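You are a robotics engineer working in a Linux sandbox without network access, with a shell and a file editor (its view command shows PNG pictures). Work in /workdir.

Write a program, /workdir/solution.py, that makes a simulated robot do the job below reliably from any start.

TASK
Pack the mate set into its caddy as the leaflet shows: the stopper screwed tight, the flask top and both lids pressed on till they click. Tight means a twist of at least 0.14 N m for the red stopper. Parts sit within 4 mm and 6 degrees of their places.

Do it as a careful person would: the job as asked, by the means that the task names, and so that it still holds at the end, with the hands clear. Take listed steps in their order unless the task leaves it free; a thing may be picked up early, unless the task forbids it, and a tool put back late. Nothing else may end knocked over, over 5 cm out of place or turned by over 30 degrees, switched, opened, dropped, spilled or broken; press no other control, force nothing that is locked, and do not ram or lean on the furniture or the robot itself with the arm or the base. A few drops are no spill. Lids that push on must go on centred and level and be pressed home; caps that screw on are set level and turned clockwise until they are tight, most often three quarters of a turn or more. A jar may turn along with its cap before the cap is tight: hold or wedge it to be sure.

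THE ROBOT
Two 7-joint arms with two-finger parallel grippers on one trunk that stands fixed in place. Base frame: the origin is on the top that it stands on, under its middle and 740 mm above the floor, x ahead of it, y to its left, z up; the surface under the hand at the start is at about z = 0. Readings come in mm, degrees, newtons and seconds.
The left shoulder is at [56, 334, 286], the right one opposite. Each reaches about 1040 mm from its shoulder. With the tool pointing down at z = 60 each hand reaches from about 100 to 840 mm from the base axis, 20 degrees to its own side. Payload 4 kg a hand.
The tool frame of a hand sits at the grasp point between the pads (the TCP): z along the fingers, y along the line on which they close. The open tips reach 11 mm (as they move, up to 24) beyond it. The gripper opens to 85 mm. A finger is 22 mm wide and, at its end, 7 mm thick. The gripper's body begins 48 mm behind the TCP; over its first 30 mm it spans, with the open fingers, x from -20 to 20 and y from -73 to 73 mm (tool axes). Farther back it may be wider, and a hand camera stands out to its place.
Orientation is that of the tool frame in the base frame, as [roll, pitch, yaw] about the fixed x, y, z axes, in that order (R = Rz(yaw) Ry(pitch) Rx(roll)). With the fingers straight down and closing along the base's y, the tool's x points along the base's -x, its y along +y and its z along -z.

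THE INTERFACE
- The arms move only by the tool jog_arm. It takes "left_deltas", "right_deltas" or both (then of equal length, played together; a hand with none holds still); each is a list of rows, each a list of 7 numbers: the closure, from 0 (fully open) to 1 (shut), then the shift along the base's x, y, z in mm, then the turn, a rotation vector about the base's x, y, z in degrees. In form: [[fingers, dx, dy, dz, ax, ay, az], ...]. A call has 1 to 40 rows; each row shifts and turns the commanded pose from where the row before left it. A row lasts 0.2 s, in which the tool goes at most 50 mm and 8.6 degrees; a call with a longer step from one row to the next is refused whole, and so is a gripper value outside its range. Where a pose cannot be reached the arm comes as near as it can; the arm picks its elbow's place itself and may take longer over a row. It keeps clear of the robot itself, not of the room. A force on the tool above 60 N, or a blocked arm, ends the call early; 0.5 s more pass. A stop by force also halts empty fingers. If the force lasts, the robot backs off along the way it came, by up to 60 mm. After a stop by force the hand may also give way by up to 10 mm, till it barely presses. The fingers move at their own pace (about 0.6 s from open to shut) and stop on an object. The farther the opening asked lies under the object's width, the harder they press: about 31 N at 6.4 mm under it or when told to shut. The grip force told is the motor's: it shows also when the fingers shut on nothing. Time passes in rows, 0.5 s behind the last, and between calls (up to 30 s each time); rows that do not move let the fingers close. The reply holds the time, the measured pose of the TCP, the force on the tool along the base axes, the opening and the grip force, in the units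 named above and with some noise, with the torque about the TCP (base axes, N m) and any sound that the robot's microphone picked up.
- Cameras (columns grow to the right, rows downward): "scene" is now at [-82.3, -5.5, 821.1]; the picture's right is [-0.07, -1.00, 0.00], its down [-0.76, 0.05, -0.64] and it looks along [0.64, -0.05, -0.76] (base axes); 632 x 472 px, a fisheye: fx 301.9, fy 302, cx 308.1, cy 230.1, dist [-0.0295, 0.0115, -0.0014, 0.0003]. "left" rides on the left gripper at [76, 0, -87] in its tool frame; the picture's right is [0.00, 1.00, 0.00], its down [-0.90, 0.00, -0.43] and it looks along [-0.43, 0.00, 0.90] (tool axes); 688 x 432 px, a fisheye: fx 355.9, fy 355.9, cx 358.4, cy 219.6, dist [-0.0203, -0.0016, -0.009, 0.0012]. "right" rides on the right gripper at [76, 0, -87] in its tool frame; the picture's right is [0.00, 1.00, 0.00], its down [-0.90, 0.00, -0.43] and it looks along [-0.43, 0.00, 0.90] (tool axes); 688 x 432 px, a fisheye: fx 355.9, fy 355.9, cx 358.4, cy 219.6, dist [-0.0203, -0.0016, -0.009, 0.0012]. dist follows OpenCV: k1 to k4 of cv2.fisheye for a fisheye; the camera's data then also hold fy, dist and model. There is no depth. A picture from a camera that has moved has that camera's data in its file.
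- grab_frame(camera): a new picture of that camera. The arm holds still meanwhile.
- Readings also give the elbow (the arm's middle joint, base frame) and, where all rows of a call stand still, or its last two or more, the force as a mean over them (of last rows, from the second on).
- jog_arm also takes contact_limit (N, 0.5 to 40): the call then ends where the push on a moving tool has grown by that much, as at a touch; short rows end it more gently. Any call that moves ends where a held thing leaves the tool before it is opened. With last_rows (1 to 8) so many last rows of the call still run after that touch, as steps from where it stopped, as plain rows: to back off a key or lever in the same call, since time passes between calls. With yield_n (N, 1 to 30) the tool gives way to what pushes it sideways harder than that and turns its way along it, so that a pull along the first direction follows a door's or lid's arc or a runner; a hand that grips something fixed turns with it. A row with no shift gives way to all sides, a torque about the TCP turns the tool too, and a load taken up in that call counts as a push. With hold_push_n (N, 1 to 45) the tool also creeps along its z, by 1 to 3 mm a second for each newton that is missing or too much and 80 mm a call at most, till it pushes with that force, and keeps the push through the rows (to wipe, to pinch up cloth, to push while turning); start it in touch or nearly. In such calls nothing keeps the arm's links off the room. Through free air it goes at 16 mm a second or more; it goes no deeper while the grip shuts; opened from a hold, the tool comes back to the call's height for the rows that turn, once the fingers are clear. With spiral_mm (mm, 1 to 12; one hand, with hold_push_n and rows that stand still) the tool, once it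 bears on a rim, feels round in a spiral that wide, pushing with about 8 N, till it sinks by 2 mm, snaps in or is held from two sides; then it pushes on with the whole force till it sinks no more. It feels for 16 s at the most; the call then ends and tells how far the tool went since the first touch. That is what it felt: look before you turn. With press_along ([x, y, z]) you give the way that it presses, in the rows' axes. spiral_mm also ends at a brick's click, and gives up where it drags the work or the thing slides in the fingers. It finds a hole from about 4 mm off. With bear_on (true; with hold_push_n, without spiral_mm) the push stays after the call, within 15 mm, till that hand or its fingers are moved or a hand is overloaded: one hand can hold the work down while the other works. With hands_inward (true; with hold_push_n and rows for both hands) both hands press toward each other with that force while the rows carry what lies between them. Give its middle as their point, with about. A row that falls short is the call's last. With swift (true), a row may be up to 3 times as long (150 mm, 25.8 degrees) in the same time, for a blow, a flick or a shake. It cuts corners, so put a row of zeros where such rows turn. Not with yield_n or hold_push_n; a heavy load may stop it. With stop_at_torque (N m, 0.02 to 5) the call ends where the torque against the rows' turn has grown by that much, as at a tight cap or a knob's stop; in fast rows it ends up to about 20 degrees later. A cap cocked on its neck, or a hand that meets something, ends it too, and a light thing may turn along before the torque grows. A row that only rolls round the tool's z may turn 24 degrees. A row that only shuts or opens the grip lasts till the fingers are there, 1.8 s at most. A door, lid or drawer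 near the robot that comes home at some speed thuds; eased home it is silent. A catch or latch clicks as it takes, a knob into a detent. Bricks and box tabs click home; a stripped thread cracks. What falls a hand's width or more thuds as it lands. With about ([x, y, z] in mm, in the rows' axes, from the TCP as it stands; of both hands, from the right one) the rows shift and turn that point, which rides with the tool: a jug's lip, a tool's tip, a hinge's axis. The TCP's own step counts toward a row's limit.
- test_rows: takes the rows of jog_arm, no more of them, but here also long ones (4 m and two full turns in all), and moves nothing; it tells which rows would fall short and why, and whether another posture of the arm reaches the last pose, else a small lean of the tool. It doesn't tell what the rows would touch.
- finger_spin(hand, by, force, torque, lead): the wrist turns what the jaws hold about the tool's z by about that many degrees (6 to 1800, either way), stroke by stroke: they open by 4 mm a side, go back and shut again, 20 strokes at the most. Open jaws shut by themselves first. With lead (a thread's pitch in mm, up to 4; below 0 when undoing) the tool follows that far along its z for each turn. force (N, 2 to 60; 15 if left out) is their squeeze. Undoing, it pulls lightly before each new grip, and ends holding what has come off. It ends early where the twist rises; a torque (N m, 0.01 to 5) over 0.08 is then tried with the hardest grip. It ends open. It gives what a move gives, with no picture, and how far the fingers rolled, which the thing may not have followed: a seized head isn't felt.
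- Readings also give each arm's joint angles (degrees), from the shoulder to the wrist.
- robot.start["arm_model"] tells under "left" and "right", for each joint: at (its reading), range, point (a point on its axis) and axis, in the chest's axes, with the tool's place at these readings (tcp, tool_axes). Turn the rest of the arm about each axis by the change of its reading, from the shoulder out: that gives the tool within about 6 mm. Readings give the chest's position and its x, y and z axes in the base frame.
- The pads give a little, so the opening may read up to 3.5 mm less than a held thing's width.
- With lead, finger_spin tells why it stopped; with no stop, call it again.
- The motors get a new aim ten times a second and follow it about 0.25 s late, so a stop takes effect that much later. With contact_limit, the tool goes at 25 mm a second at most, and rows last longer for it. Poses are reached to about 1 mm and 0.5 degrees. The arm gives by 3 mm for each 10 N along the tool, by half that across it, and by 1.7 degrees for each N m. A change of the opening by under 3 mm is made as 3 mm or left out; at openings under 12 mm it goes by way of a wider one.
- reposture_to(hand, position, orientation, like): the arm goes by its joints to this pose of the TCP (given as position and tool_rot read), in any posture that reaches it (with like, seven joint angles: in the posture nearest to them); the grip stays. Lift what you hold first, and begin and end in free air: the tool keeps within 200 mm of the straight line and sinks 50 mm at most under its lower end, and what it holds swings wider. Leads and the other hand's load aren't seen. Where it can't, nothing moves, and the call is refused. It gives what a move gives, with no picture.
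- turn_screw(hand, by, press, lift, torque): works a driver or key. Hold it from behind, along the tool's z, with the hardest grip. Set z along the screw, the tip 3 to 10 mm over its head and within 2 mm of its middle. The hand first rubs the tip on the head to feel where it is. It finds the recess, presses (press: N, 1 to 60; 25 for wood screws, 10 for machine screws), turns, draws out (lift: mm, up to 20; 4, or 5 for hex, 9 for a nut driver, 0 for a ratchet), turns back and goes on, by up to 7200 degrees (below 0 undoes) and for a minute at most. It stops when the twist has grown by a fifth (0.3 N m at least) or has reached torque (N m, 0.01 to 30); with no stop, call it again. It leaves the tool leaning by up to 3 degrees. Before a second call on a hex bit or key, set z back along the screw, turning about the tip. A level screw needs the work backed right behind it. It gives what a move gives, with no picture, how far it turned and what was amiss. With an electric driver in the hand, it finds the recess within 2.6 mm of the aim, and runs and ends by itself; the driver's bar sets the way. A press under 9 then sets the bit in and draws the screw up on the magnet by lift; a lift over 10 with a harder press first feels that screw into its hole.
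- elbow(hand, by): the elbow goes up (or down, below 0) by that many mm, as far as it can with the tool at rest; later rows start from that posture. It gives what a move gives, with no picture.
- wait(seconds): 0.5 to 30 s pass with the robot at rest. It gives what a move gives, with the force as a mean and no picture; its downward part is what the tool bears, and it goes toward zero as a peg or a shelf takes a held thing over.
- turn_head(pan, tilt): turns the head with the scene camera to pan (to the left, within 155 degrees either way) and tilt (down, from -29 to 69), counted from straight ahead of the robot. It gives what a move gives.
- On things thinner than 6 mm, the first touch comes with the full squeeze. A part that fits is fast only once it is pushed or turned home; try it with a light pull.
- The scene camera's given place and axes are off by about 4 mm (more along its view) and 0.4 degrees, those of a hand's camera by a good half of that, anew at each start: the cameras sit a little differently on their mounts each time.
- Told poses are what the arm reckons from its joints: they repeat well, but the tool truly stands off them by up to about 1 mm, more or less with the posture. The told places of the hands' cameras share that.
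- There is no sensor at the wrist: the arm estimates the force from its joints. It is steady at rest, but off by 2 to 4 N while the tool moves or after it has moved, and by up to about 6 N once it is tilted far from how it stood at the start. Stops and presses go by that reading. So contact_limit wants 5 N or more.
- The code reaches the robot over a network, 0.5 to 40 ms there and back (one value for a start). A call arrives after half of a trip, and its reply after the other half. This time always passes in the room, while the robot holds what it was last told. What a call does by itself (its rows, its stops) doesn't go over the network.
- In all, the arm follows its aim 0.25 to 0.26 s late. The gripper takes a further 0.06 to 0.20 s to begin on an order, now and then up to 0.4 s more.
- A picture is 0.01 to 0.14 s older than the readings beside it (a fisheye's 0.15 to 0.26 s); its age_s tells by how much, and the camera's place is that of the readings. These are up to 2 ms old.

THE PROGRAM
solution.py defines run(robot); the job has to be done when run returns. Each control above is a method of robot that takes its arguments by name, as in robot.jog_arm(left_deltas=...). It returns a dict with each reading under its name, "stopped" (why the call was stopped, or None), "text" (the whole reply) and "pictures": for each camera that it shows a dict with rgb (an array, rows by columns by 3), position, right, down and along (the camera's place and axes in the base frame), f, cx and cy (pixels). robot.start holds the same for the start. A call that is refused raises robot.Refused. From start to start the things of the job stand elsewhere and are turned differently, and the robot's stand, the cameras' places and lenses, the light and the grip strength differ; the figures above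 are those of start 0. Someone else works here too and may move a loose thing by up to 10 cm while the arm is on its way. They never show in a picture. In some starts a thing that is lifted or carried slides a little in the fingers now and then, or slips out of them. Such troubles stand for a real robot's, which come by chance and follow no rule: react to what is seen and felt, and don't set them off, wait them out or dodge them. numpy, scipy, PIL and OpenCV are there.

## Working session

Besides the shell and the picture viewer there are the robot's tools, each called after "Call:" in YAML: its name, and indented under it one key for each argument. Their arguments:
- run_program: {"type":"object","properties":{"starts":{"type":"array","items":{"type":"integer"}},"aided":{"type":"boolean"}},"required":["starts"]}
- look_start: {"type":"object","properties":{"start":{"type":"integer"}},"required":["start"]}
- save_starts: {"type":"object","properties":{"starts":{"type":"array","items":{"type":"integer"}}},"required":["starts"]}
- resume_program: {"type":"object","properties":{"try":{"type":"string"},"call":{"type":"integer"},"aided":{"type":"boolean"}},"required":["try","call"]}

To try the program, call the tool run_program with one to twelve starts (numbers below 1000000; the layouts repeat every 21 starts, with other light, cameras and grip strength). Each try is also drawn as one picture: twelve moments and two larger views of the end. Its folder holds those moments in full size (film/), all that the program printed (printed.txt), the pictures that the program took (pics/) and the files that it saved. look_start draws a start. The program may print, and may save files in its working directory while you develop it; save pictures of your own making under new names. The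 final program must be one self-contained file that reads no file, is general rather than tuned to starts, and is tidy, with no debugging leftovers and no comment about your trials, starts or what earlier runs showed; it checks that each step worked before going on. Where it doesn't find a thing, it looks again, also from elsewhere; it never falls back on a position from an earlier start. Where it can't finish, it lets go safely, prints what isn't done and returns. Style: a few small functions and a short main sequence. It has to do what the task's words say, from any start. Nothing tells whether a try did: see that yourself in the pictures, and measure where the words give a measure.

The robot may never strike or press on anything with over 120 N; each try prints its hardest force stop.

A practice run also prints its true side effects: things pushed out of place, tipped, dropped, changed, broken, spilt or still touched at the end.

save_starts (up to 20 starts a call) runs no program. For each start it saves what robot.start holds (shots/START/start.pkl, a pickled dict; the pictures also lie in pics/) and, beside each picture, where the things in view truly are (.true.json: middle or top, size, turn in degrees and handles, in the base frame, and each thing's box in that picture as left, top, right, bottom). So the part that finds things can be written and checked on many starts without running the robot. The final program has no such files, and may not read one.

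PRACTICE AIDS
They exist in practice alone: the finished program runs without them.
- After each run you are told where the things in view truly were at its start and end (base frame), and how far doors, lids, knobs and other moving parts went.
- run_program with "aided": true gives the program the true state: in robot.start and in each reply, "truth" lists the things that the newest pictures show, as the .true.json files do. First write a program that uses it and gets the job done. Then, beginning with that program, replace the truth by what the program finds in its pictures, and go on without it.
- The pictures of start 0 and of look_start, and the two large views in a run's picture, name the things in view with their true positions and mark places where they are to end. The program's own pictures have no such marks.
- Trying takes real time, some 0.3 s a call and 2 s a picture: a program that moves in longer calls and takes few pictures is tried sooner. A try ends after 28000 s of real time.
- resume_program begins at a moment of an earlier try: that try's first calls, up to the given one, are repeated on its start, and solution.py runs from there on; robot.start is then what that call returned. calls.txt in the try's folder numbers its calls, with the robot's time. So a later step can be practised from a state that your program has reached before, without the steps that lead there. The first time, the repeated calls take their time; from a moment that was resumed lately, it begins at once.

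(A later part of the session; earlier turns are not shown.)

```bash
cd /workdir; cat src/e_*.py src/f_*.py
```

```text
# ---------------------------------------------------------------- measuring by edges

def unblocked(local, balls):
    """Whether the sight from a camera to points passes some balls; all in the camera's frame."""
    balls = balls[balls[:, 2] > 0.3 * norm(balls[:, :3])]
    along = np.minimum(unit(local) @ balls[:, :3].T, norm(local)[..., None])
    return (norm(balls[:, :3]) ** 2 - along ** 2 > (balls[:, 3] + 2.5) ** 2).all(-1)


def softened(rgb):
    return cv2.GaussianBlur(cv2.cvtColor(rgb / np.float32(255), cv2.COLOR_RGB2Lab), (0, 0), 0.7)


class Balance:
    """Learns a camera's colour cast from the commonest colour on the table."""

    CASTS = np.stack(np.meshgrid(*[np.linspace(-0.3, 0.3, 61)] * 2, indexing="ij"), -1)
    ODDS = np.exp(-(CASTS @ (1, -1) / 0.24) ** 2 - (CASTS @ (1, 1) / 0.12) ** 2)

    def __init__(self):
        self.counts = self.ODDS.copy()

    def gains(self, view, spots):
        """Takes in what a view shows at spots on the table, and gives the gains for red, green and blue."""
        spots = spots[view.sees(spots + UP * 3)]
        colours = view.sample(view.rgb, view.project(spots)) if len(spots) else np.zeros((0, 3))
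        colours = colours[(colours.min(1) > 40) & (colours.max(1) < 250)] / TABLE_COLOUR
        self.counts += np.histogram2d(*np.log(colours[:, ::2] / colours[:, 1:2]).T, 61, [(-0.305, 0.305)] * 2)[0]
        red, blue = self.CASTS.reshape(-1, 2)[np.argmax(cv2.GaussianBlur(self.counts, (0, 0), 1.5) * self.ODDS)]
        return np.exp(np.float32([-red, 0, -blue]))


class View:
    """A fisheye picture, the poses of its camera and its hand, and the balls (x, y, z, radius) that block its sight."""

    def __init__(self, picture, place, balls, tool=None):
        self.place, self.tool, self.rgb, self.gains = place, tool, picture["rgb"], np.ones(3, np.float32)
        balls = np.c_[self.local(balls[:, :3]), balls[:, 3]]
        self.blockers = balls[balls[:, 2] > 0.3 * norm(balls[:, :3])]
        self.focal, self.centre = np.array([picture["f"], picture["fy"]]), np.array([picture["cx"], picture["cy"]])
        self.bend = np.r_[picture["dist"][::-1], 1]
        self.grain = max(0.35, np.percentile(norm(np.diff(softened(self.rgb)[::3, 100:-100], axis=1)), 35))

    @cached_property
    def lab(self):
        return softened(self.rgb)

    def local(self, points):
        return (points - self.place[:3, 3]) @ self.place[:3, :3]

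    def pixels(self, local):
        off = np.maximum(np.hypot(local[..., 0], local[..., 1]), 1e-6)
        theta = np.arctan2(off, local[..., 2])
        return self.centre + self.focal * local[..., :2] * (theta * np.polyval(self.bend, theta ** 2) / off)[..., None]

    def project(self, points):
        return self.pixels(self.local(points))

    def sees(self, points, solids=()):
        local = self.local(points)
        pixels, size = self.pixels(local), np.array(self.rgb.shape[1::-1])
        seen = (pixels > 4).all(-1) & (pixels < size - 5).all(-1) & (local[..., 2] > 0.56 * norm(local))
        rays = points[..., None, :] + unit(self.place[:3, 3] - points)[..., None, :] * np.arange(2.0, 300, 9)[:, None]
        return seen & unblocked(local, self.blockers) & (clearance(rays, 0, solids, table=-100) > 1.5)

    @cached_property
    def maps(self):
        """Layers from 0 to 255: edges in eight directions, then each paint."""
        dx, dy = (cv2.Sobel(softened(self.rgb), -1, *way) / 4 for way in ((1, 0), (0, 1)))
        strong = np.maximum(np.sqrt((dx * dx + dy * dy).sum(-1)) / self.grain - 2, 0)
        normal = np.arctan2(2 * (dx * dy).sum(-1), (dx * dx - dy * dy).sum(-1))
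        layers = []
        for a in np.arange(8, dtype=np.float32) * np.pi / 4:
            edge = cv2.dilate(strong / (strong + 10) * np.maximum(np.cos(normal - a), 0) ** 2, np.ones((3, 3)))
            layers.append(1.6 * cv2.GaussianBlur(edge, (0, 0), 1.2) - cv2.blur(edge, (21, 21)))
        colours = np.minimum(self.rgb * self.gains / self.gains.min() / 255, 1)
        hue, rich, _ = cv2.split(cv2.cvtColor(cv2.GaussianBlur(colours, (0, 0), 0.8), cv2.COLOR_RGB2HSV))
        for low, high, pale, deep in PAINTS.values():
            off_hue = np.radians(np.maximum(np.abs(wrap(hue - (low + high) / 2)) - (high - low) / 2, 0)) * rich
            layers.append(np.exp(-(off_hue ** 2 + (rich - np.clip(rich, pale, deep)) ** 2) / 0.045 ** 2))
            layers[-1][(pale == 0) & (self.rgb.max(-1) > 249) & (rich > 0.1)] *= 0.4
        return np.array([np.uint8(255 * np.clip(layer, 0, 1)) for layer in layers])

    def mask(self, things):
        """Leaves the robot and these things out of a search."""
        self.free = np.zeros(self.rgb.shape[:2], np.uint8)
        cv2.circle(self.free, self.centre.astype(int).tolist(), int(self.focal[0] * 0.96), 1, -1)
        for *centre, radius in self.blockers:
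            size = self.focal[0] * np.arcsin(min(1, (radius + 2.5) / norm(centre)))
            cv2.circle(self.free, self.pixels(np.array(centre)).astype(int).tolist(), int(size), 0, -1)
        for thing in things:
            local, cover = self.local(thing.hull()), np.zeros_like(self.free)
            if (local[:, 2] > 0).sum() > 2:
                cv2.fillConvexPoly(cover, cv2.convexHull(self.pixels(local[local[:, 2] > 0]).astype(np.int32)), 1)
            painted = not thing.plain or cv2.dilate(self.maps[layer(thing.paint)], np.ones((5, 5))) > 100
            self.free[(cover > 0) & painted] = 0
        self.free[[0, -1]] = self.free[:, [0, -1]] = 0

    def look_up(self, layers, pixels):
        """What the maps hold at pixels (0 to 1), and whether the sight is free there."""
        columns, rows = np.moveaxis(np.clip(pixels + 0.5, 0, np.array(self.free.shape[::-1]) - 1).astype(int), -1, 0)
        free = self.free[rows, columns]
        return self.maps[layers, rows, columns] * free / 255, free

    def sample(self, image, pixels):
        flat = pixels.reshape(len(pixels), -1, 2).astype(np.float32)
        found = cv2.remap(image, flat, None, cv2.INTER_LINEAR, borderMode=cv2.BORDER_REPLICATE)
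        return found.reshape(pixels.shape[:-1] + image.shape[2:])

    def edges_across(self, pixels, normals, reach):
        """The offsets along each normal at which there is an edge, and how sure each is (0 to 1)."""
        steps = np.arange(-reach - 1, reach + 1.1, 0.5)
        lines = pixels[:, None, None] + normals[:, None, None] * steps[:, None, None]
        lines = lines + (normals[:, ::-1] * (1, -1))[:, None, None] * np.array([-1.3, 0, 1.3])[:, None]
        colours = self.sample(self.lab, lines).mean(2)
        slope = norm(colours[:, 2:] - colours[:, :-2]) / self.grain
        before, at, after = slope[:, :-2], slope[:, 1:-1], slope[:, 2:]
        peak = (at >= before) & (at > after)
        offsets = steps[2:-2] + 0.25 * np.where(peak, (before - after) / np.minimum(before - 2 * at + after, -1e-6), 0)
        strong = np.maximum(at - 1.2, 0)
        return offsets, peak * strong / (strong + 2.5)


def nudge(amounts):
    """The pose for a small shift (mm) and turn (degrees)."""
    return pose(amounts[..., :3]) @ turn(0, amounts[..., 3]) @ turn(1, amounts[..., 4]) @ turn(2, amounts[..., 5])


def fit(thing, place, views, give, solids=(), frame=None, mount_give=0.0):
    """Moves a thing's outline onto the edges in the views.

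    give: how far it may shift and turn along the axes of frame (else the base's, at its middle);
    mount_give: the same for the camera. Gives the pose, the share of the outline that is met in the worst view,
    and the camera's correction.
    """
    frame = pose(apply(place, [UP * thing.height / 2])[0]) if frame is None else frame
    scale, inner = np.r_[give, np.zeros(6) + mount_give], np.linalg.inv(frame) @ place
    state, probes = np.zeros(12), np.r_[np.zeros((1, 12)), np.eye(12) * 0.01]
    widest = max(1.3 * max(give[:3]) * view.focal[0] / norm(view.local(frame[:3, 3])) for view in views)
    for blur in np.geomspace(np.clip(widest, 6, 20), 0.65, 14):
        amounts = (state + probes) * scale
        places, mounts = frame @ nudge(amounts[:, :6]) @ inner, nudge(amounts[:, 6:])
        rows, misses, weights, shares = [np.eye(12)], [-state], [np.ones(12)], []
        for view in views:
            to_camera = np.linalg.inv(view.place @ mounts) @ places
            points, tangents = thing.outline(np.linalg.inv(to_camera[0])[:3, 3])
            seen = view.sees(apply(places[0], points), solids)
            if seen.sum() < 20:
                continue
            pixels = view.pixels(apply(to_camera, points[seen]))
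            along = view.pixels(apply(to_camera[0], (points + tangents)[seen])) - pixels[0]
            normals, length = unit(along[:, ::-1] * (1, -1)), np.minimum(norm(along), 1.0)
            offsets, sure = view.edges_across(pixels[0], normals, int(2.5 * blur + 1))
            pull = sure * np.exp(-0.5 * (offsets / blur) ** 2)
            pick = np.arange(len(pull)), pull.argmax(1)
            rows.append(((pixels[1:] - pixels[0]) * normals).sum(-1).T / 0.01)
            misses.append(offsets[pick])
            weights.append(pull[pick] * length / (2 * blur) ** 2)
            shares.append(np.average(np.minimum(2 * pull[pick], 1), weights=length))
        rows, misses, weights = np.vstack(rows), np.concatenate(misses), np.concatenate(weights)
        state += np.linalg.solve(rows.T * weights @ rows, rows.T @ (weights * misses))
    return frame @ nudge(state[:6] * scale[:6]) @ inner, min(shares, default=0.0), nudge(state[6:] * scale[6:])


# ---------------------------------------------------------------- searching

PITCH, TABLE = 6.0, (670, 400, 1)
FLOOR_PLAN = np.stack(np.meshgrid(np.arange(-240, 1200, PITCH), np.arange(-1100, 1100, PITCH), [0.0]), -1)[:, :, 0]


def paint_plan(paint, region, heights, views):
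    """For each cell in a region of the floor plan, the share of the views that show a paint so high over it."""
    points, plan = (FLOOR_PLAN + np.multiply.outer(heights, UP))[region], np.zeros(region.shape)
    total, count = 0.0, 0.4
    for view in views:
        share, free = view.look_up(layer(paint), view.project(points))
        weight = free * np.minimum(1, 500 / norm(view.local(points))) ** 2
        total, count = total + share * weight, count + weight
    plan[region] = total / count
    return plan


def cells_at(points):
    """The columns and rows of the floor plan under points."""
    cells = np.round((points - FLOOR_PLAN[0, 0])[..., :2] / PITCH).astype(np.int32)
    return np.clip(cells, 0, np.array(FLOOR_PLAN.shape[1::-1]) - 1)


def relief(things):
    """For each cell of the floor plan, the top of what a part could rest on there."""
    tops = np.full(FLOOR_PLAN.shape[:2], BOARD)
    hulls = [thing.hull() for thing in things if thing.plain or thing.packed]
    for hull in sorted(hulls, key=lambda hull: hull[:, 2].max()):
        cv2.fillConvexPoly(tops, cv2.convexHull(cells_at(hull)), hull[:, 2].max())
    return tops


def find_cloth(region, views):
    """The cloth is the one blue patch that is wider than the flask."""
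    for view in views:
        view.mask([])
    plans = [paint_plan("blue", region, height, views) for height in (10, 65)]
    low, high = (np.uint8(plan > 0.55 * cv2.blur(plans[0], (13, 13)).max()) for plan in plans)
    core = cv2.morphologyEx(cv2.medianBlur(low, 3), cv2.MORPH_OPEN, cv2.getStructuringElement(cv2.MORPH_ELLIPSE, (13, 13)))
    near = cv2.dilate(core, np.ones((11, 11)))
    return Cloth(FLOOR_PLAN[(low & near) > 0], FLOOR_PLAN[(high & near) > 0])


def find_table(view):
    """The table's top as a box: the one of its size that covers most of its paint."""
    view.mask([])
    plan = paint_plan("table", np.ones(FLOOR_PLAN.shape[:2], bool), 0, [view])[::2, ::2] > 0.15
    offsets = np.stack(np.meshgrid(*[np.arange(-66, 67) * 2 * PITCH] * 2, [0]), -1)[:, :, 0]
    fits = []
    for heading in range(0, 180, 2):
        shape = Solid(turn(2, heading), TABLE).distance(offsets) < 0
        cover = cv2.filter2D(plan * 1.0, -1, shape / shape.sum(), borderType=cv2.BORDER_CONSTANT)
        fits.append((cover.max(), heading, FLOOR_PLAN[::2, ::2].reshape(-1, 3)[cover.argmax()]))
    _, heading, middle = max(fits)
    return Solid(pose(middle) @ turn(2, heading), TABLE)


def evidence(thing, places, views):
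    """How well edges and paints bear out a thing at each of the places (0 to 1)."""
    total, count = np.zeros((2, len(places))), np.full(len(places), 0.5)
    keys = apply(places, [thing.key])[:, 0]
    for view in views:
        seen = view.look_up(0, view.project(keys))[1] | (not isinstance(thing, Part)) > 0
        if not seen.any():
            continue
        to_camera = np.linalg.inv(view.place) @ places[seen]
        facing, points, tangents, spots, paints, beside = thing.patterns(np.linalg.inv(to_camera)[:, :3, 3])
        pixels, ahead, spots, beside = (view.pixels(apply(to_camera @ facing, some))
                                        for some in (points, points + tangents, spots, beside))
        normals = np.arctan2(ahead[..., 0] - pixels[..., 0], pixels[..., 1] - ahead[..., 1])
        looks = [view.look_up(np.round(normals * 8 / np.pi).astype(int) % 8, pixels), view.look_up(paints, spots),
                 view.look_up(layer(thing.paint), beside)]
        inside, outside = (found.sum(1) / (free.sum(1) + 0.5) for found, free in looks[1:])
        met, free = (some.reshape(len(some), 6, -1).sum(2) for some in looks[0])
        edges = (np.sqrt(met * free).sum(1) / (free.sum(1) + 0.5)) ** 2
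        weight = (looks[0][1].mean(1) * np.minimum(1, 500 / norm(view.local(keys[seen])))) ** 2
        total[:, seen] += weight * np.array([edges, inside - 0.7 * outside])
        count[seen] += weight
    edges, paint = total / count
    return np.sqrt((edges + 0.05) * np.maximum(paint + 0.3, 0.01) / 1.365)


def distinct(thing, places, scores, count, apart):
    """The best of the places, leaving out those that are like a better one."""
    ends = apply(places, [thing.key, (0, 0, 0), UP * thing.height, (100 * (not isinstance(thing, Part)), 0, 0)])
    left, kept = scores + 1e-6, []
    while len(kept) < count and left.max() > 0:
        kept.append(left.argmax())
        left[norm(ends - ends[kept[-1]]).max(1) < apart] = 0
    return places[kept], scores[kept]


def score(thing, places, views, tops):
    """The evidence for places, weighed by how likely it is that the thing rests there."""
    columns, rows = cells_at(apply(places, [UP * thing.height / 2])[:, 0]).T
    found = np.concatenate([evidence(thing, some, views) for some in np.array_split(places, 1 + len(places) // 1500)])
    return found * thing.likelihood(places, cv2.dilate(tops, np.ones((9, 9)))[rows, columns])


def search(thing, views, region, known):
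    """The likeliest places of a thing over a region of the floor plan, with their scores, the best first."""
    dice, guesses, tops = np.random.default_rng(0), [], relief(known if isinstance(thing, Part) else [])
    for view in views:
        view.mask(known)
    for stances in thing.stances():
        keys, stride = apply(stances, [thing.key])[:, 0], 1 + int(thing.radius / 40)
        plan = paint_plan(thing.paint, region, keys[0, 2] + tops - BOARD, views)
        plan = cv2.GaussianBlur(plan, (0, 0), thing.radius / PITCH / 2.5)[::stride, ::stride].ravel()
        cells = (FLOOR_PLAN + np.multiply.outer(tops - BOARD, UP))[::stride, ::stride].reshape(-1, 3)
        best = np.argsort(-plan)[:min(thing.guesses // len(stances), 1500, 1 + (plan > 0.35 * plan.max()).sum())]
        guesses.append(shifted(stances, cells[best, None] - keys * (1, 1, 0)).reshape(-1, 4, 4))
    places = np.concatenate(guesses)
    places, scores = distinct(thing, places, score(thing, places, views, tops), 24, max(10, thing.radius / 2))
    stir = np.array([3, 3, 2.5, *[min(6, 400 / thing.height)] * 3] if isinstance(thing, Part) else [8, 8, 0, 0, 0, 3])
    for size in (1.5, 1.5, 1, 1, 0.7, 0.7, 0.5, 0.3):
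        pivots = pose(apply(places, [thing.key]))
        tries = pivots @ nudge(dice.normal(0, size, (len(places), 14, 6)) * stir) @ np.linalg.inv(pivots) @ places[:, None]
        tries[:, 0] = places
        scores = score(thing, tries.reshape(-1, 4, 4), views, tops).reshape(len(places), -1)
        places, scores = tries[np.arange(len(places)), scores.argmax(1)], scores.max(1)
    return distinct(thing, places, scores, 4, max(25, thing.radius))
```

```bash
cd /workdir; cat src/g_*.py
```

```text
# ---------------------------------------------------------------- moving an arm

POLE = [rod((0, 0, 0), (0, 0, 130), 50), rod((-15, 0, 100), (-40, 0, 760), 40), rod((-70, 0, 740), (-70, 0, 880), 80),
        Solid(pose((-300, 0, 450)), (280, 10, 450))]
REST = np.array([-60.0, -5, 0, 100, 0, 75])
LIMB_MARGIN, TRAVEL_MARGIN, LEAST_BEND = 12.0, 20.0, 14.0


class Setback(Exception):
    """A step didn't work, and may be tried afresh."""


def approach(heading, lean, roll, back):
    """Tool poses that point at the origin from so far back, leaning from upright towards a heading."""
    return turn(2, heading) @ turn(1, lean + 180) @ turn(2, roll) @ pose(-np.multiply.outer(back, UP))


def leg(a, b):
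    """Postures close together from one to another."""
    return np.linspace(a, b, 3 + int(np.abs(b - a).sum() / 3))


class Arm(Linkage):
    def __init__(self, cell, side):
        super().__init__(cell.robot.start, side)
        self.cell, self.side, self.mount, self.balance = cell, side, CAMERA, Balance()
        self.closure, self.load, self.grip, self.gripped, self.chances = 0.0, None, None, 0.0, 0

    def read(self, what):
        return np.array(self.cell.reply[f"{self.side}_{what}"], float)

    @property
    def joints(self):
        return self.read("joint angles")

    @property
    def at(self):
        return pose(self.read("position"), Rotation.from_euler("xyz", self.read("tool_rot"), degrees=True).as_matrix())

    @property
    def other(self):
        return next(arm for arm in self.cell.arms if arm is not self)

    def solids(self, joints=None):
        elbow, wrist, tool = self.frames(self.joints if joints is None else joints)
        return [rod(self.shoulder * (1, 1, 0), self.shoulder, 5, 55), rod(self.shoulder, elbow, 5, 70),
                rod(elbow, wrist, 5, 60), rod(wrist, apply(tool, [(0, 0, -150)])[0], 5, 45),
                Solid(tool @ pose((0, 0, -45)), (18, 68, 58), 5), Solid(tool @ pose((60, 0, -125)), (32, 44, 40), 8)]

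    def balls(self):
        centres, radii, _ = self.limb_balls(self.joints)
        hand, column = hand_balls(self.read("width")), np.linspace(self.shoulder * (1, 1, 0), self.shoulder, 6)
        return np.c_[np.r_[centres, column, apply(self.at, hand[:, :3])], np.r_[radii, [48] * 6, hand[:, 3]]]

    def limb_room(self, joints, solids):
        centres, radii, _ = self.limb_balls(joints)
        room = np.minimum(clearance(centres[..., 1:, :], radii[1:], solids),
                          clearance(centres[..., 12:, :], radii[12:], self.solids()[:1]))
        return np.minimum(room - LIMB_MARGIN, (centres[..., 0] + 260).min(-1))

    def hand_room(self, tools, balls, solids, table=0.0):
        return clearance(apply(tools, balls[:, :3]), balls[:, 3], solids + self.solids()[:1], table)

    def obstacles(self, *without):
        return self.cell.solids(*without) + POLE + self.other.solids()

    def room(self, joints):
        """The free air round the arm in each posture, and round its load even if that slides."""
        balls, solids, tools = hand_balls(self.read("width")), self.obstacles(), self.frames(joints)[2]
        room = np.minimum(self.limb_room(joints, solids) + LIMB_MARGIN / 2, self.hand_room(tools, balls, solids, BOARD))
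        for slid in (0, 30) if self.load else ():
            room = np.minimum(room, self.hand_room(shifted(tools, -UP * slid), self.load.balls(self.grip), solids, BOARD))
        return room

    def postures(self, paths, solids):
        """For each path of tool poses, the handiest posture at each of its poses, and a cost (inf: none)."""
        joints = self.solve(paths[:, None], TWISTS[:, None])
        slack, bent = self.slack(joints).min(-1), joints[..., 5].min(-1)
        smooth = np.abs(np.diff(joints, axis=-2, prepend=joints[..., :1, :])).max((-1, -2)) < 45
        usable = (slack > 6) & smooth & (bent > LEAST_BEND)
        room = np.full(slack.shape, -1.0)
        room[usable] = self.limb_room(joints[usable], solids).min(-1)
        effort = np.abs(joints[..., 0, :] - self.joints) @ (1, 1, 1, 1, 0.7, 0.7, 0.7)
        cost = (effort / 250 + np.abs(TWISTS) / 100 + shortfall(slack, 25) / 12 + shortfall(room, 35) / 15
                + shortfall(bent, 30) / 10 + shortfall(100, joints[..., 0, 0]) / 25)
        cost = np.where(room > 0, cost, np.inf)
        best = np.arange(len(paths)), cost.argmin(1)
        return joints[best], cost[best]

    def flaws(self, joints, ends):
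        """A cost for each posture on a way between two ends: for passing close to things, and for tilting the load."""
        joints = np.r_[ends, joints]
        tools, room = self.frames(joints)[2], self.room(joints)
        wanted = np.minimum(TRAVEL_MARGIN, (room[:2] - 1.5 + 0.15 * norm(tools[:, None, :3, 3] - tools[:2, :3, 3])).min(1))
        tilts = angle((tools @ self.grip)[:, :3, 2], UP) if self.load else 0 * room
        oddness = np.c_[-joints[:, 1], -joints[:, 5], tools[:, 2, 3] / 10]
        usual = (oddness <= np.maximum((35, -LEAST_BEND, 60), oddness[:2].max(0) + 3)).all(1)
        cost = shortfall(room, wanted) + shortfall(tilts[:2].max() + 30, tilts) / 10
        return np.where(usual & (room >= np.minimum(wanted - 3, 8)), cost, np.inf)[2:]

    def overhead(self, ends):
        """Postures that hold the tool at various heights over the line between two ends."""
        plain = np.linspace(*ends, 5)
        tools = self.frames(plain)[2]
        chord = pose(np.linspace(tools[0, :3, 3], tools[-1, :3, 3], 5), tools[:, :3, :3])
        lifts = np.multiply.outer([0, 25, 50, 80, 120, 170, 230, 300], UP)
        found = self.solve(shifted(np.r_[tools, chord[1:-1]][:, None], lifts), np.r_[plain, plain[1:-1]][:, 2:3])
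        return found[self.slack(found) > 3]

    def explore(self, ends):
        """The postures of some way between two ends, found by growing a tree of free moves from each."""
        def grow(tree, target):
            branch = min(tree, key=lambda branch: norm(branch[-1] - target))
            line = leg(branch[-1], target)
            free = np.isfinite(np.r_[self.flaws(line, ends), np.inf]).argmin()
            if free == len(line) or free > 5:
                tree.append(branch + [line[-1 if free == len(line) else free - 3]])
            return free == len(line)

        dice, trees = np.random.default_rng(0), [[[end]] for end in ends]
        for _ in range(400):
            joints = trees[0][int(len(trees[0]) * dice.random() ** 0.5)][-1]
            stirs = dice.normal(0, 1, (20, 7)) * (70, 70, 70, 12, 12, 25, 15) * dice.uniform(0.3, 1.3)
            targets = self.solve(self.frames(joints)[2] @ nudge(stirs), joints[2] * 0.8 + stirs[:, 6])
            targets = targets[self.slack(targets) > 3]
            targets = targets[np.isfinite(self.flaws(targets, ends))]
            if len(targets):
                grow(trees[0], targets[np.argmax(cKDTree([branch[-1] for branch in trees[0]]).query(targets)[0].clip(0, 60))])
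            if grow(trees[1], trees[0][-1][-1]):
                return np.array(trees[0][-1] + trees[1][-1][:-1])
            trees.reverse()
        return ends

    def shortest(self, ends, stops):
        """The shortest way between two ends, by some of the stops, that runs well clear; None if none is found."""
        stops, checked = np.r_[ends, stops], set()
        spans, flaws = stops[:, None] - stops, self.flaws(stops, ends)
        efforts = 1.5 + np.abs(spans).max(-1) / 18 + (norm(spans) / 90) ** 2
        costs = efforts + np.maximum.outer(flaws, flaws)
        for _ in range(200):
            totals, onward = dijkstra(np.where(np.isfinite(costs), costs, 0), indices=1, return_predecessors=True)
            if not np.isfinite(totals[0]):
                break
            way = [0]
            while way[-1] != 1:
                way.append(onward[way[-1]])
            fresh = set(zip(way, way[1:])) - checked
            if not fresh:
                return stops[way]
            checked |= fresh
            for a, b in fresh:
                costs[a, b] = costs[b, a] = efforts[a, b] + self.flaws(leg(stops[a], stops[b]), ends).max()
        return None

    def route(self, goal):
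        ends = np.array([self.joints, goal])
        way = self.shortest(ends, self.overhead(ends))
        return self.shortest(ends, self.explore(ends)) if way is None else way

    def hop(self, joints, tool):
        """Goes to a nearby posture by the joints or, where the robot won't, by rows along the same curve."""
        try:
            self.do("reposture_to", hand=self.side, position=tool[:3, 3].tolist(), like=joints.tolist(),
                    orientation=Rotation.from_matrix(tool[:3, :3]).as_euler("xyz", degrees=True).tolist())
        except self.cell.robot.Refused:
            curve = np.r_[[self.at], self.frames(np.linspace(self.joints, joints, 36)[1:-1])[2], [tool]]
            self.jog([step_between(a, b) for a, b in zip(curve, curve[1:])] + [np.zeros(6)])
        if self.cell.reply["stopped"] or norm((self.at - tool)[:3, 3]) > 15 or np.abs(self.joints - joints).max() > 45:
            raise Setback(f"the {self.side} arm didn't get where it was sent")

    def travel(self, goal, tool=None):
        """Goes to a posture; False if there is no way."""
        way = self.route(goal)
        if way is None:
            return False
        stops = np.vstack([np.linspace(a, b, 2 + int(np.abs(b - a).max() / (50 if self.load else 70)))[1:]
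                           for a, b in zip(way, way[1:])])
        for stop in stops[:-1]:
            self.hop(stop, self.frames(stop)[2])
        self.hop(goal, self.frames(goal)[2] if tool is None else tool)
        return True

    def go(self, paths, costs, keep_off=()):
        """Goes to the start of the best of these paths, and tells which it is."""
        usable = np.flatnonzero(np.isfinite(costs))
        joints, effort = self.postures(paths[usable], self.obstacles() + list(keep_off))
        total = costs[usable] + effort
        total[np.isfinite(total)] += np.where(self.room(joints[np.isfinite(total), 0]) < 3, np.inf, 0)
        for _ in range(min(3, len(total))):
            best = total.argmin()
            if np.isfinite(total[best]) and self.travel(joints[best, 0], paths[usable[best], 0]):
                return usable[best]
            total += 4 * np.exp(-np.nan_to_num(norm(joints[:, 0] - joints[best, 0])) / 80)
            total[best] = np.inf
        raise Setback(f"the {self.side} arm finds no way")

    def park(self):
        if np.abs(self.joints[:6] - REST).max() > 12:
            self.travel(np.r_[REST, np.clip(self.joints[6], -150, 150)])

    def do(self, control, **arguments):
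        reply = self.cell.reply = getattr(self.cell.robot, control)(**arguments)
        self.cell.snapped |= "snap" in str(reply.get("heard"))
        if self.load and self.read("width") < self.gripped / 2:
            part, self.load = self.load, None
            part.place, part.lost = self.at @ self.grip, True
            raise Setback(f"the {part.name} slipped out of the fingers")
        return reply

    def jog(self, rows, **options):
        rows = [[self.closure, *map(float, row)] for row in rows]
        return self.do("jog_arm", **{f"{self.side}_deltas": rows}, **options)

    def slide(self, goal, step=20.0, **options):
        """Moves the tool straight to a pose."""
        whole = step_between(self.at, goal)
        count = int(min(38, 1 + max(norm(whole[:3]) / step, norm(whole[3:]) / 5)))
        return self.jog([whole / count] * count + [np.zeros(6)], **options)

    def feel(self, shift, force=8):
        """Moves the tool slowly until it touches; True if it did."""
        count = 1 + int(norm(shift) / 4)
        return bool(self.jog([np.r_[shift / count, 0, 0, 0]] * count, contact_limit=force)["stopped"])

    def fingers(self, width):
        self.closure = float(np.clip(1 - width / OPEN, 0, 1))
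        return self.jog([np.zeros(6)] * 3)

    def look(self):
        self.do("wait", seconds=0.5)
        picture, self.cell.last = self.cell.robot.grab_frame(camera=self.side)["pictures"][self.side], self
        axes = Rotation.from_matrix(np.c_[picture["right"], picture["down"], picture["along"]]).as_matrix()
        tool = pose(self.read("position"), axes @ CAMERA[:3, :3].T)
        view = View(picture, tool @ self.mount, self.cell.robot_balls(), tool)
        view.gains = self.balance.gains(view, FLOOR_PLAN[self.cell.region()][::9])
        return view

    def look_at(self, target, distance, prefer, *without):
        """Looks at a point from a free spot about so far off; prefer gives a cost for camera poses."""
        heading, lean, roll, extra = grid(range(0, 360, 45), (3, 20, 35, 50), range(0, 360, 60), (0, 50, 120))
        tools = pose(target) @ approach(heading, lean, roll, distance + extra)
        cameras = tools @ self.mount
        sights = target + unit(cameras[:, None, :3, 3] - target) * np.arange(25, distance + 80, 12)[:, None]
        room = self.hand_room(tools, hand_balls(self.read("width")), self.obstacles(), BOARD)
        costs = extra / 70 + lean / 40 + shortfall(clearance(sights, 0, self.obstacles(*without)), 15) / 5 + prefer(cameras)
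        self.go(tools[:, None], np.where(room > TRAVEL_MARGIN, costs, np.inf))
        return self.look()
```

```bash
cd /workdir; cat src/h_*.py src/i_*.py
```

```text
# ---------------------------------------------------------------- knowing where things are

PRESENT, LIKELY, FOUND, CONVINCING = 0.45, 0.33, 0.45, 0.22
SEARCH_ORDER = ("stopper", "green lid", "flask", "green tin", "gourd", "white lid", "white tin", "flask top", "brush", "straw")
Seat = namedtuple("Seat", "host place entry")
Measure = namedtuple("Measure", "merit place correction")
FIT_INTO = {"stopper": ("flask", 161, 4), "flask top": ("flask", 141, 42),
            "green lid": ("green tin", 91, 9), "white lid": ("white tin", 76, 9)}


class Missing(Setback):
    """A thing isn't where it was thought to be, and has to be looked for."""

    def __init__(self, thing):
        super().__init__(f"the {thing.name} isn't where it was")
        thing.lost, thing.missed = True, (*thing.missed, thing.middle)


class Cell:
    """The robot, and all that it knows about its table."""

    def __init__(self, robot):
        self.robot, self.reply, self.last = robot, robot.start, None
        self.arms = [Arm(self, "left"), Arm(self, "right")]
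        self.caddy, self.leaflet, self.cloth = Caddy(), Leaflet(), Cloth()
        self.parts = {part.name: part for part in make_parts()}
        self.clutter, self.table, self.bare = [Solid(pose(), (2000, 2000, 270))], None, None
        self.tried, self.snapped, self.screwed = Counter(), False, 0.0

    def things(self, *without):
        without += tuple(arm.load for arm in self.arms)
        return [thing for thing in (self.cloth, self.leaflet, self.caddy, *self.parts.values())
                if thing.place is not None and not thing.lost and thing not in without]

    def solids(self, *without):
        return self.clutter + [solid for thing in self.things(*without) for solid in thing.solids()]

    def robot_balls(self):
        return np.vstack([np.linspace((0, 0, 40, 52), (-35, 0, 640, 40), 14)] + [arm.balls() for arm in self.arms])

    def region(self, around=UP, reach=np.inf):
        """The cells of the floor plan that lie on the table, within the arms' reach and so near to a point."""
        reached = np.min([norm(FLOOR_PLAN - arm.shoulder) for arm in self.arms], 0) < 1100
        return (self.table.distance(FLOOR_PLAN) < 0) & reached & (norm((FLOOR_PLAN - around)[..., :2]) < reach)

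    def settle(self, thing, place):
        """Takes a new place for a thing; what is packed goes along with the caddy."""
        for part in self.parts.values():
            if thing is self.caddy and part.packed:
                part.place = place @ np.linalg.inv(thing.place) @ part.place
        thing.place, thing.lost = place, False


def seat_of(cell, part):
    """What takes a part, the pose in which it comes to rest there, and how far above that it goes in."""
    if part.name in Caddy.POCKETS:
        return Seat(cell.caddy, cell.caddy.place @ pose((*Caddy.POCKETS[part.name][:2], 12)), 34)
    host, height, entry = FIT_INTO[part.name]
    return Seat(cell.parts[host], cell.parts[host].place @ pose(UP * height), entry)


def measure_caddy(cell, views, host=None, hiding=()):
    """Measures the caddy, which is about where it was, and a part in it, as far as they show."""
    caddy, solids = cell.caddy, cell.solids(cell.caddy) + list(hiding)
    showing = [view for view in views if view.sees(apply(caddy.place, caddy.outline(None)[0]), solids).mean() > 0.12]
    if showing:
        place, share, _ = fit(caddy, caddy.place, showing, (3, 3, 1.5, 0.1, 0.1, 1.5), solids)
        if share < PRESENT:
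            raise Missing(caddy)
        cell.settle(caddy, place)
    if isinstance(host, Part):
        give = (1, 1, 0.7, 0.7, 0.7, 0) if showing else (2.5, 2.5, 1, 0.5, 0.5, 0)
        place, share, _ = fit(host, host.place, views, give, cell.solids(host) + list(hiding))
        host.place = place if share > PRESENT else host.place


def in_seat(cell, part):
    offset = np.linalg.inv(seat_of(cell, part).place) @ part.place
    return angle(offset[:3, 2], UP) < 6 and norm(offset[:2, 3]) < 4 and offset[2, 3] < 4


def sits(cell, part, views):
    """Whether the views show a part in its seat; if so, it counts as packed."""
    part.packed = False
    if norm((part.place - seat_of(cell, part).place)[:2, 3]) > 25:
        return False
    measure_caddy(cell, views)
    place, share, _ = fit(part, seat_of(cell, part).place, views, (1.5, 1.5, 2, 3, 3, 0), cell.solids(part))
    for view in views:
        view.mask([])
    if share > PRESENT and evidence(part, place[None], views)[0] > LIKELY:
        part.place = place
        part.packed = in_seat(cell, part)
    return part.packed


def sweep(cell, region, depth, views):
    """Adds views from above till each cell of a region has been in sight about so many times."""
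    spots = FLOOR_PLAN[::6, ::6][region[::6, ::6]] + UP * 30
    kernel = np.exp(-(norm(spots[:, None] - spots) / 220) ** 2)
    kernel /= kernel.sum(1).max()
    hope = np.ones(len(spots))

    def need():
        sights = np.zeros(len(spots))
        for view in views:
            view.mask([thing for thing in [cell.leaflet] if thing.place is not None])
            sights += view.look_up(0, view.project(spots))[1] * np.minimum(1, 500 / norm(view.local(spots))) ** 2
        return np.minimum(shortfall(sights, depth), 1) * hope

    def gain(cameras):
        x, y, z = np.moveaxis(apply(np.linalg.inv(cameras), spots), -1, 0)
        covered = ((np.abs(x) < 1.1 * z) & (np.abs(y + 0.22 * z) < 0.38 * z) & (z < 600)) @ wanted
        return -3 * covered / (covered.max() + 1e-6)

    for arm in sorted((arm for arm in cell.arms if not arm.load), key=lambda arm: norm(spots.mean(0) - arm.at[:3, 3])):
        own = norm(spots - arm.shoulder) < (np.inf if arm.other.load else norm(spots - arm.other.shoulder) + 60)
        for _ in range(8):
            wanted = need()
            worth = own * (kernel @ wanted)
            if worth.max() < 0.22:
                break
            best = np.argmax(np.where(worth > 0.22, worth - norm(spots - arm.at[:3, 3]) / 1200, -9))
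            hope *= 1 - 0.5 * kernel[best] / kernel[best].max()
            arm.other.park()
            with suppress(Setback):
                views.append(arm.look_at(spots[best], 310, gain))
    return views


def find_stand(cell):
    """A box round the block in which the straw and the brush stand."""
    straw, brush = (cell.parts[name].place[:3, 3] * (1, 1, 0) for name in ("straw", "brush"))
    heading = np.degrees(np.arctan2(*(straw - brush)[1::-1]))
    return [Solid(pose((straw + brush) / 2) @ turn(2, heading), (52, 14, 38))] if norm(straw - brush) < 80 else []


def look_from_head(cell):
    cell.robot.turn_head(pan=0, tilt=58)
    cell.robot.wait(seconds=0.5)
    picture = cell.robot.grab_frame(camera="scene")["pictures"]["scene"]
    axes = np.c_[picture["right"], picture["down"], picture["along"]]
    view = View(picture, pose(picture["position"], axes), cell.robot_balls())
    view.gains = Balance().gains(view, FLOOR_PLAN[norm(FLOOR_PLAN - (330, 0, 0)) < 330][::9])
    return view


def survey(cell):
    """Finds the table, and on it the cloth, the leaflet, the caddy and every part."""
    for arm in cell.arms:
        arm.slide(shifted(arm.at, UP * shortfall(arm.at[2, 3], 325)), 30)
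    for arm in cell.arms:
        arm.park()
    views = [look_from_head(cell)]
    cell.table = find_table(views[0])
    sweep(cell, cell.region(), 1.3, views)
    cell.leaflet.place = search(cell.leaflet, views, cell.region(), [])[0][0]
    sweep(cell, cell.region() & (cell.leaflet.solids()[1].distance(FLOOR_PLAN) > 0), 2.0, views)
    cell.cloth = find_cloth(cell.table.distance(FLOOR_PLAN) < 0, views)
    for thing in (cell.leaflet, cell.caddy, *(cell.parts[name] for name in SEARCH_ORDER)):
        thing.place = search(thing, views, cell.region(), cell.things(thing))[0][0]
    for view in views:
        view.mask(cell.things())
    bare = paint_plan("table", cell.region(), 0, views) > 0.4
    cell.clutter, cell.bare = find_stand(cell), cv2.distanceTransform(np.uint8(bare), cv2.DIST_L2, 3) * PITCH


def identify(cell, thing, views, mount_give=0.0):
    """Measures a thing in close views, at its last place or near it; gives the camera's correction."""
    def measured(guess):
        place, share, correction = fit(thing, guess, views, give, cell.solids(thing), mount_give=mount_give)
        return Measure(share * score(thing, place[None], views, tops)[0], place, correction)

    others, give = cell.things(thing), np.array([5, 5, 0.7, 0.1, 0.1, 3])
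    tops, guesses = relief(others), [*search(thing, views, cell.region(thing.middle, 140), others)[0][:3], thing.place]
    if isinstance(thing, Part):
        flip, give = pose(UP * thing.height) @ turn(1, 180), np.array([5, 5, 5, 10, 10, 10])
        guesses += [guess @ flip for guess in (guesses[0], thing.place) if 60 < angle(guess[:3, 2], UP) < 120]
    best = max(map(measured, guesses), key=lambda measure: measure.merit)
    for stir in np.random.default_rng(0).normal(0, 2.5, (6, 6)) * (give > 2):
        pivot = pose(apply(best.place, [UP * thing.height / 2])[0])
        other = measured(pivot @ nudge(stir) @ np.linalg.inv(pivot) @ best.place)
        best = other if other.merit > 1.04 * best.merit else best
    if best.merit < CONVINCING:
        raise Missing(thing)
    cell.settle(thing, best.place)
    return best.correction


def find_again(cell, thing):
    """Looks for a lost thing near its last place and then all over, with doubts about places where it wasn't."""
    views = []
    for arm in cell.arms:
        if not arm.load:
            arm.fingers(OPEN)
    for region in (cell.region(thing.middle, 260), cell.region()):
        places, scores = search(thing, sweep(cell, region, 2.0, views), region, cell.things(thing))
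        middles = apply(places, [UP * thing.height / 2])
        scores *= 0.75 ** (norm(middles - np.reshape(thing.missed, (-1, 3))) < 35).sum(1)
        if scores.max() > FOUND:
            break
    cell.settle(thing, places[scores.argmax()])


def look_round(arm, thing, count):
    """Close views of a thing, from different sides and with the hand turned different ways."""
    distance, views = 150 if thing is arm.cell.caddy else 70 + thing.height / 2, []

    def from_elsewhere(cameras):
        apart = [angle(cameras[:, :3, 3] - thing.middle, view.place[:3, 3] - thing.middle) for view in views]
        turned = [angle(cameras[:, :3, 0], view.place[:3, 0]) for view in views]
        return shortfall(np.min(apart, 0), 40) / 6 + (count > 2) * shortfall(np.min(turned, 0), 80) / 20 if views else 0

    arm.other.park()
    arm.fingers(OPEN)
    for _ in range(count):
        views.append(arm.look_at(thing.middle, distance, from_elsewhere, thing))
    return views


def inspect(arm, part):
    """Measures a part from two sides, and gives the views."""
    for _ in range(2):
        target, views = part.middle, look_round(arm, part, 2)
        if sits(arm.cell, part, views):
            break
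        identify(arm.cell, part, views)
        part.packed = in_seat(arm.cell, part)
        if norm(part.middle - target) < 45:
            break
    return views


def calibrate(arm):
    """Learns how the hand's camera truly sits, from views of the caddy."""
    views = look_round(arm, arm.cell.caddy, 3)
    arm.mount = arm.mount @ identify(arm.cell, arm.cell.caddy, views, mount_give=(2, 2, 2, 0.3, 0.3, 0.3))


# ---------------------------------------------------------------- choosing grasps

SPINS, DETOURS = turn(2, np.arange(0, 360, 15)), (3.5, 5)
Grasp = namedtuple("Grasp", "cost tool width kind")


def spare_seats(cell, part):
    """Places on the bare table, near the caddy, in which a part may be set down: standing, or else lying."""
    spots = FLOOR_PLAN[cell.bare > 25 + part.height / 3]
    spots = spots[clearance(spots[:, None] + UP * 30, 0, cell.solids(part) + POLE, -100) > 55]
    ease = np.minimum(*(np.abs(norm(spots - arm.shoulder) - 580) for arm in cell.arms)) + norm(spots - cell.caddy.middle) / 2
    standing, lying = [], []
    while len(standing) < 4 and np.isfinite(ease).any():
        spot = spots[ease.argmin()]
        ease[norm(spots - spot) < 130] = np.inf
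        standing.append(pose(spot))
        for arm in cell.arms:
            place = upright(spot + UP * part.radius, (arm.shoulder - spot) * (1, 1, 0))
            lying.append(place @ pose(-UP * part.height / 2))
    return [Seat(None, place, 0) for place in standing[:4 * (not part.thin)]], [Seat(None, place, 0) for place in lying]


def foot_in_sight(part, tool, width):
    """The share of a held part's foot ring that the hand's camera sees."""
    camera, hand, ring = tool @ CAMERA, hand_balls(width), circle(part.profile[0, 0], 5)[0]
    local = apply(np.linalg.inv(camera), ring)
    seen = part.shows(ring, camera[:3, 3]) & (np.abs(local[:, 1]) < 0.62 * local[:, 2])
    return np.mean(seen & unblocked(local, np.c_[apply(np.linalg.inv(CAMERA), hand[:, :3]), hand[:, 3]]))


def grasps(part, leans=(0, 12, 25, 37, 50, 62, 75, 88)):
    """Ways to hold a part, in its own frame, the best first."""
    found = []
    for low, high in part.bands:
        width = 2 * part.radius_at((low + high) / 2 + 1)
        tip, hand = tip_reach(width), hand_balls(width + 2)
        heights = np.linspace(low + 5, high - 3, 3 + int((high - low) / 18))
        height, depth, lean, roll = grid(heights, (4, 10, 17), leans, (0, 180))
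        tools = pose(np.outer(height, UP)) @ approach(0, lean, roll, tip - depth)
        line = apply(np.linalg.inv(tools), np.outer(np.linspace(low, high, 90), UP))
        on_pads = (np.abs(line[..., 0]) < 10.5) & (np.abs(line[..., 2] - tip + 19) < 18.5)
        contact = on_pads.mean(1) * (high - low)
        deepest = np.where(on_pads, tip - line[..., 2], 0).max(1)
        gaps = part.gap(apply(tools, hand[:, :3])) - hand[:, 3]
        lever = np.abs(height - part.height / 2) * np.sin(np.radians(max(angle(part.place[:3, 2], UP), 10)))
        cost = (lean / 35 + 14 / (contact + 1) + shortfall(deepest, 12) / 5 + shortfall(gaps[:, hand[:, 2] < -45].min(1), 8) / 4
                + lever * part.radius / 500)
        usable = (contact > 6) & (gaps.min(1) > 0.4) & ((lean > 0) | (roll == 0))
        found += [Grasp(cost[k] + 4 * shortfall(foot_in_sight(part, tools[k], width), 0.3), tools[k], width,
                        (part.name, lean[k], roll[k])) for k in np.flatnonzero(usable)]
    return sorted(found, key=lambda grasp: grasp.cost)


def room_cost(room):
    return np.where(room > 1, shortfall(room, 12) / 3, np.inf)


def backed(tools, distance):
    return tools @ pose(-UP * distance)


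def pick_paths(arm, part, grasp, solids):
    """Paths (before, at and over the part) for each way round it, and their costs."""
    tools = part.place @ SPINS @ grasp.tool
    table = np.clip(part.lowest(part.place), 0, BOARD) - 2 * part.thin
    opened = arm.hand_room(backed(tools[:, None], np.array([[0], [25], [50], [75]])), hand_balls(grasp.width + 18), solids, table)
    shut = arm.hand_room(shifted(tools[:, None], UP * [[0], [25], [50]]), hand_balls(grasp.width), solids, table)
    paths = np.stack([backed(tools, 75), tools, shifted(tools, UP * 50)], 1)
    return paths, room_cost(np.minimum(opened.min(1), shut.min(1)))


def put_paths(arm, part, grip, width, seat, solids):
    """Paths (over the seat, at it and away from it) for each way round it, and their costs."""
    tools = seat.place @ SPINS @ np.linalg.inv(grip)
    heights = seat.entry + np.arange(50, 250, 20)
    load = part.balls(np.eye(4))
    clear = clearance(apply(shifted(seat.place, np.outer(heights, UP)), load[:, :3]), load[:, 3], solids) > 45
    over = heights[clear.argmax()]
    shut = arm.hand_room(shifted(tools[:, None], np.outer(np.linspace(0, over, 6), UP)), hand_balls(width), solids)
    opened = arm.hand_room(backed(tools[:, None], np.array([[0], [25], [50], [75]])), hand_balls(width + 12), solids)
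    paths = np.stack([shifted(tools, UP * over), tools, backed(tools, 75)], 1)
    return paths, room_cost(np.minimum(opened.min(1), shut.min(1)))


def least_cost(arm, paths, costs, solids):
    usable = np.isfinite(costs)
    return (costs[usable] + arm.postures(paths[usable], solids)[1]).min() if usable.any() else np.inf


def best_move(cell, part, seats, arms, ready, least):
    """The arm, grasp and seat by which a part is moved most easily, and the cost; None unless it is under least."""
    best, solids = None, cell.solids(part) + POLE
    for grasp, arm in product(grasps(part), arms):
        around = solids + arm.other.solids(np.r_[REST, 0])
        cost = grasp.cost + 1.2 * cell.tried[arm, grasp.kind] + 0.8 * cell.tried[arm, part] + 1.8 * (ready is arm.other)
        cost += least_cost(arm, *pick_paths(arm, part, grasp, around), around) if cost + 1.2 < least else np.inf
        for seat in seats if cost + 0.6 < least else ():
            paths, costs = put_paths(arm, part, np.linalg.inv(grasp.tool), grasp.width, seat, around)
            total = cost + least_cost(arm, paths, costs, around)
            best, least = ((arm, grasp, seat), total) if total < least else (best, least)
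    return best, least


def plan_move(cell, part, arms, ready=None):
    """The best move to a part's seat or, where that is awkward, to a spare place from which it will be easier."""
    best, least = best_move(cell, part, [seat_of(cell, part)], arms, ready, 20)
    for seats, detour in zip(spare_seats(cell, part), DETOURS) if least > 7.5 else ():
        other, cost = best_move(cell, part, seats, arms, ready, least - detour)
        best, least = (other, cost + detour) if other else (best, least)
    return best
```

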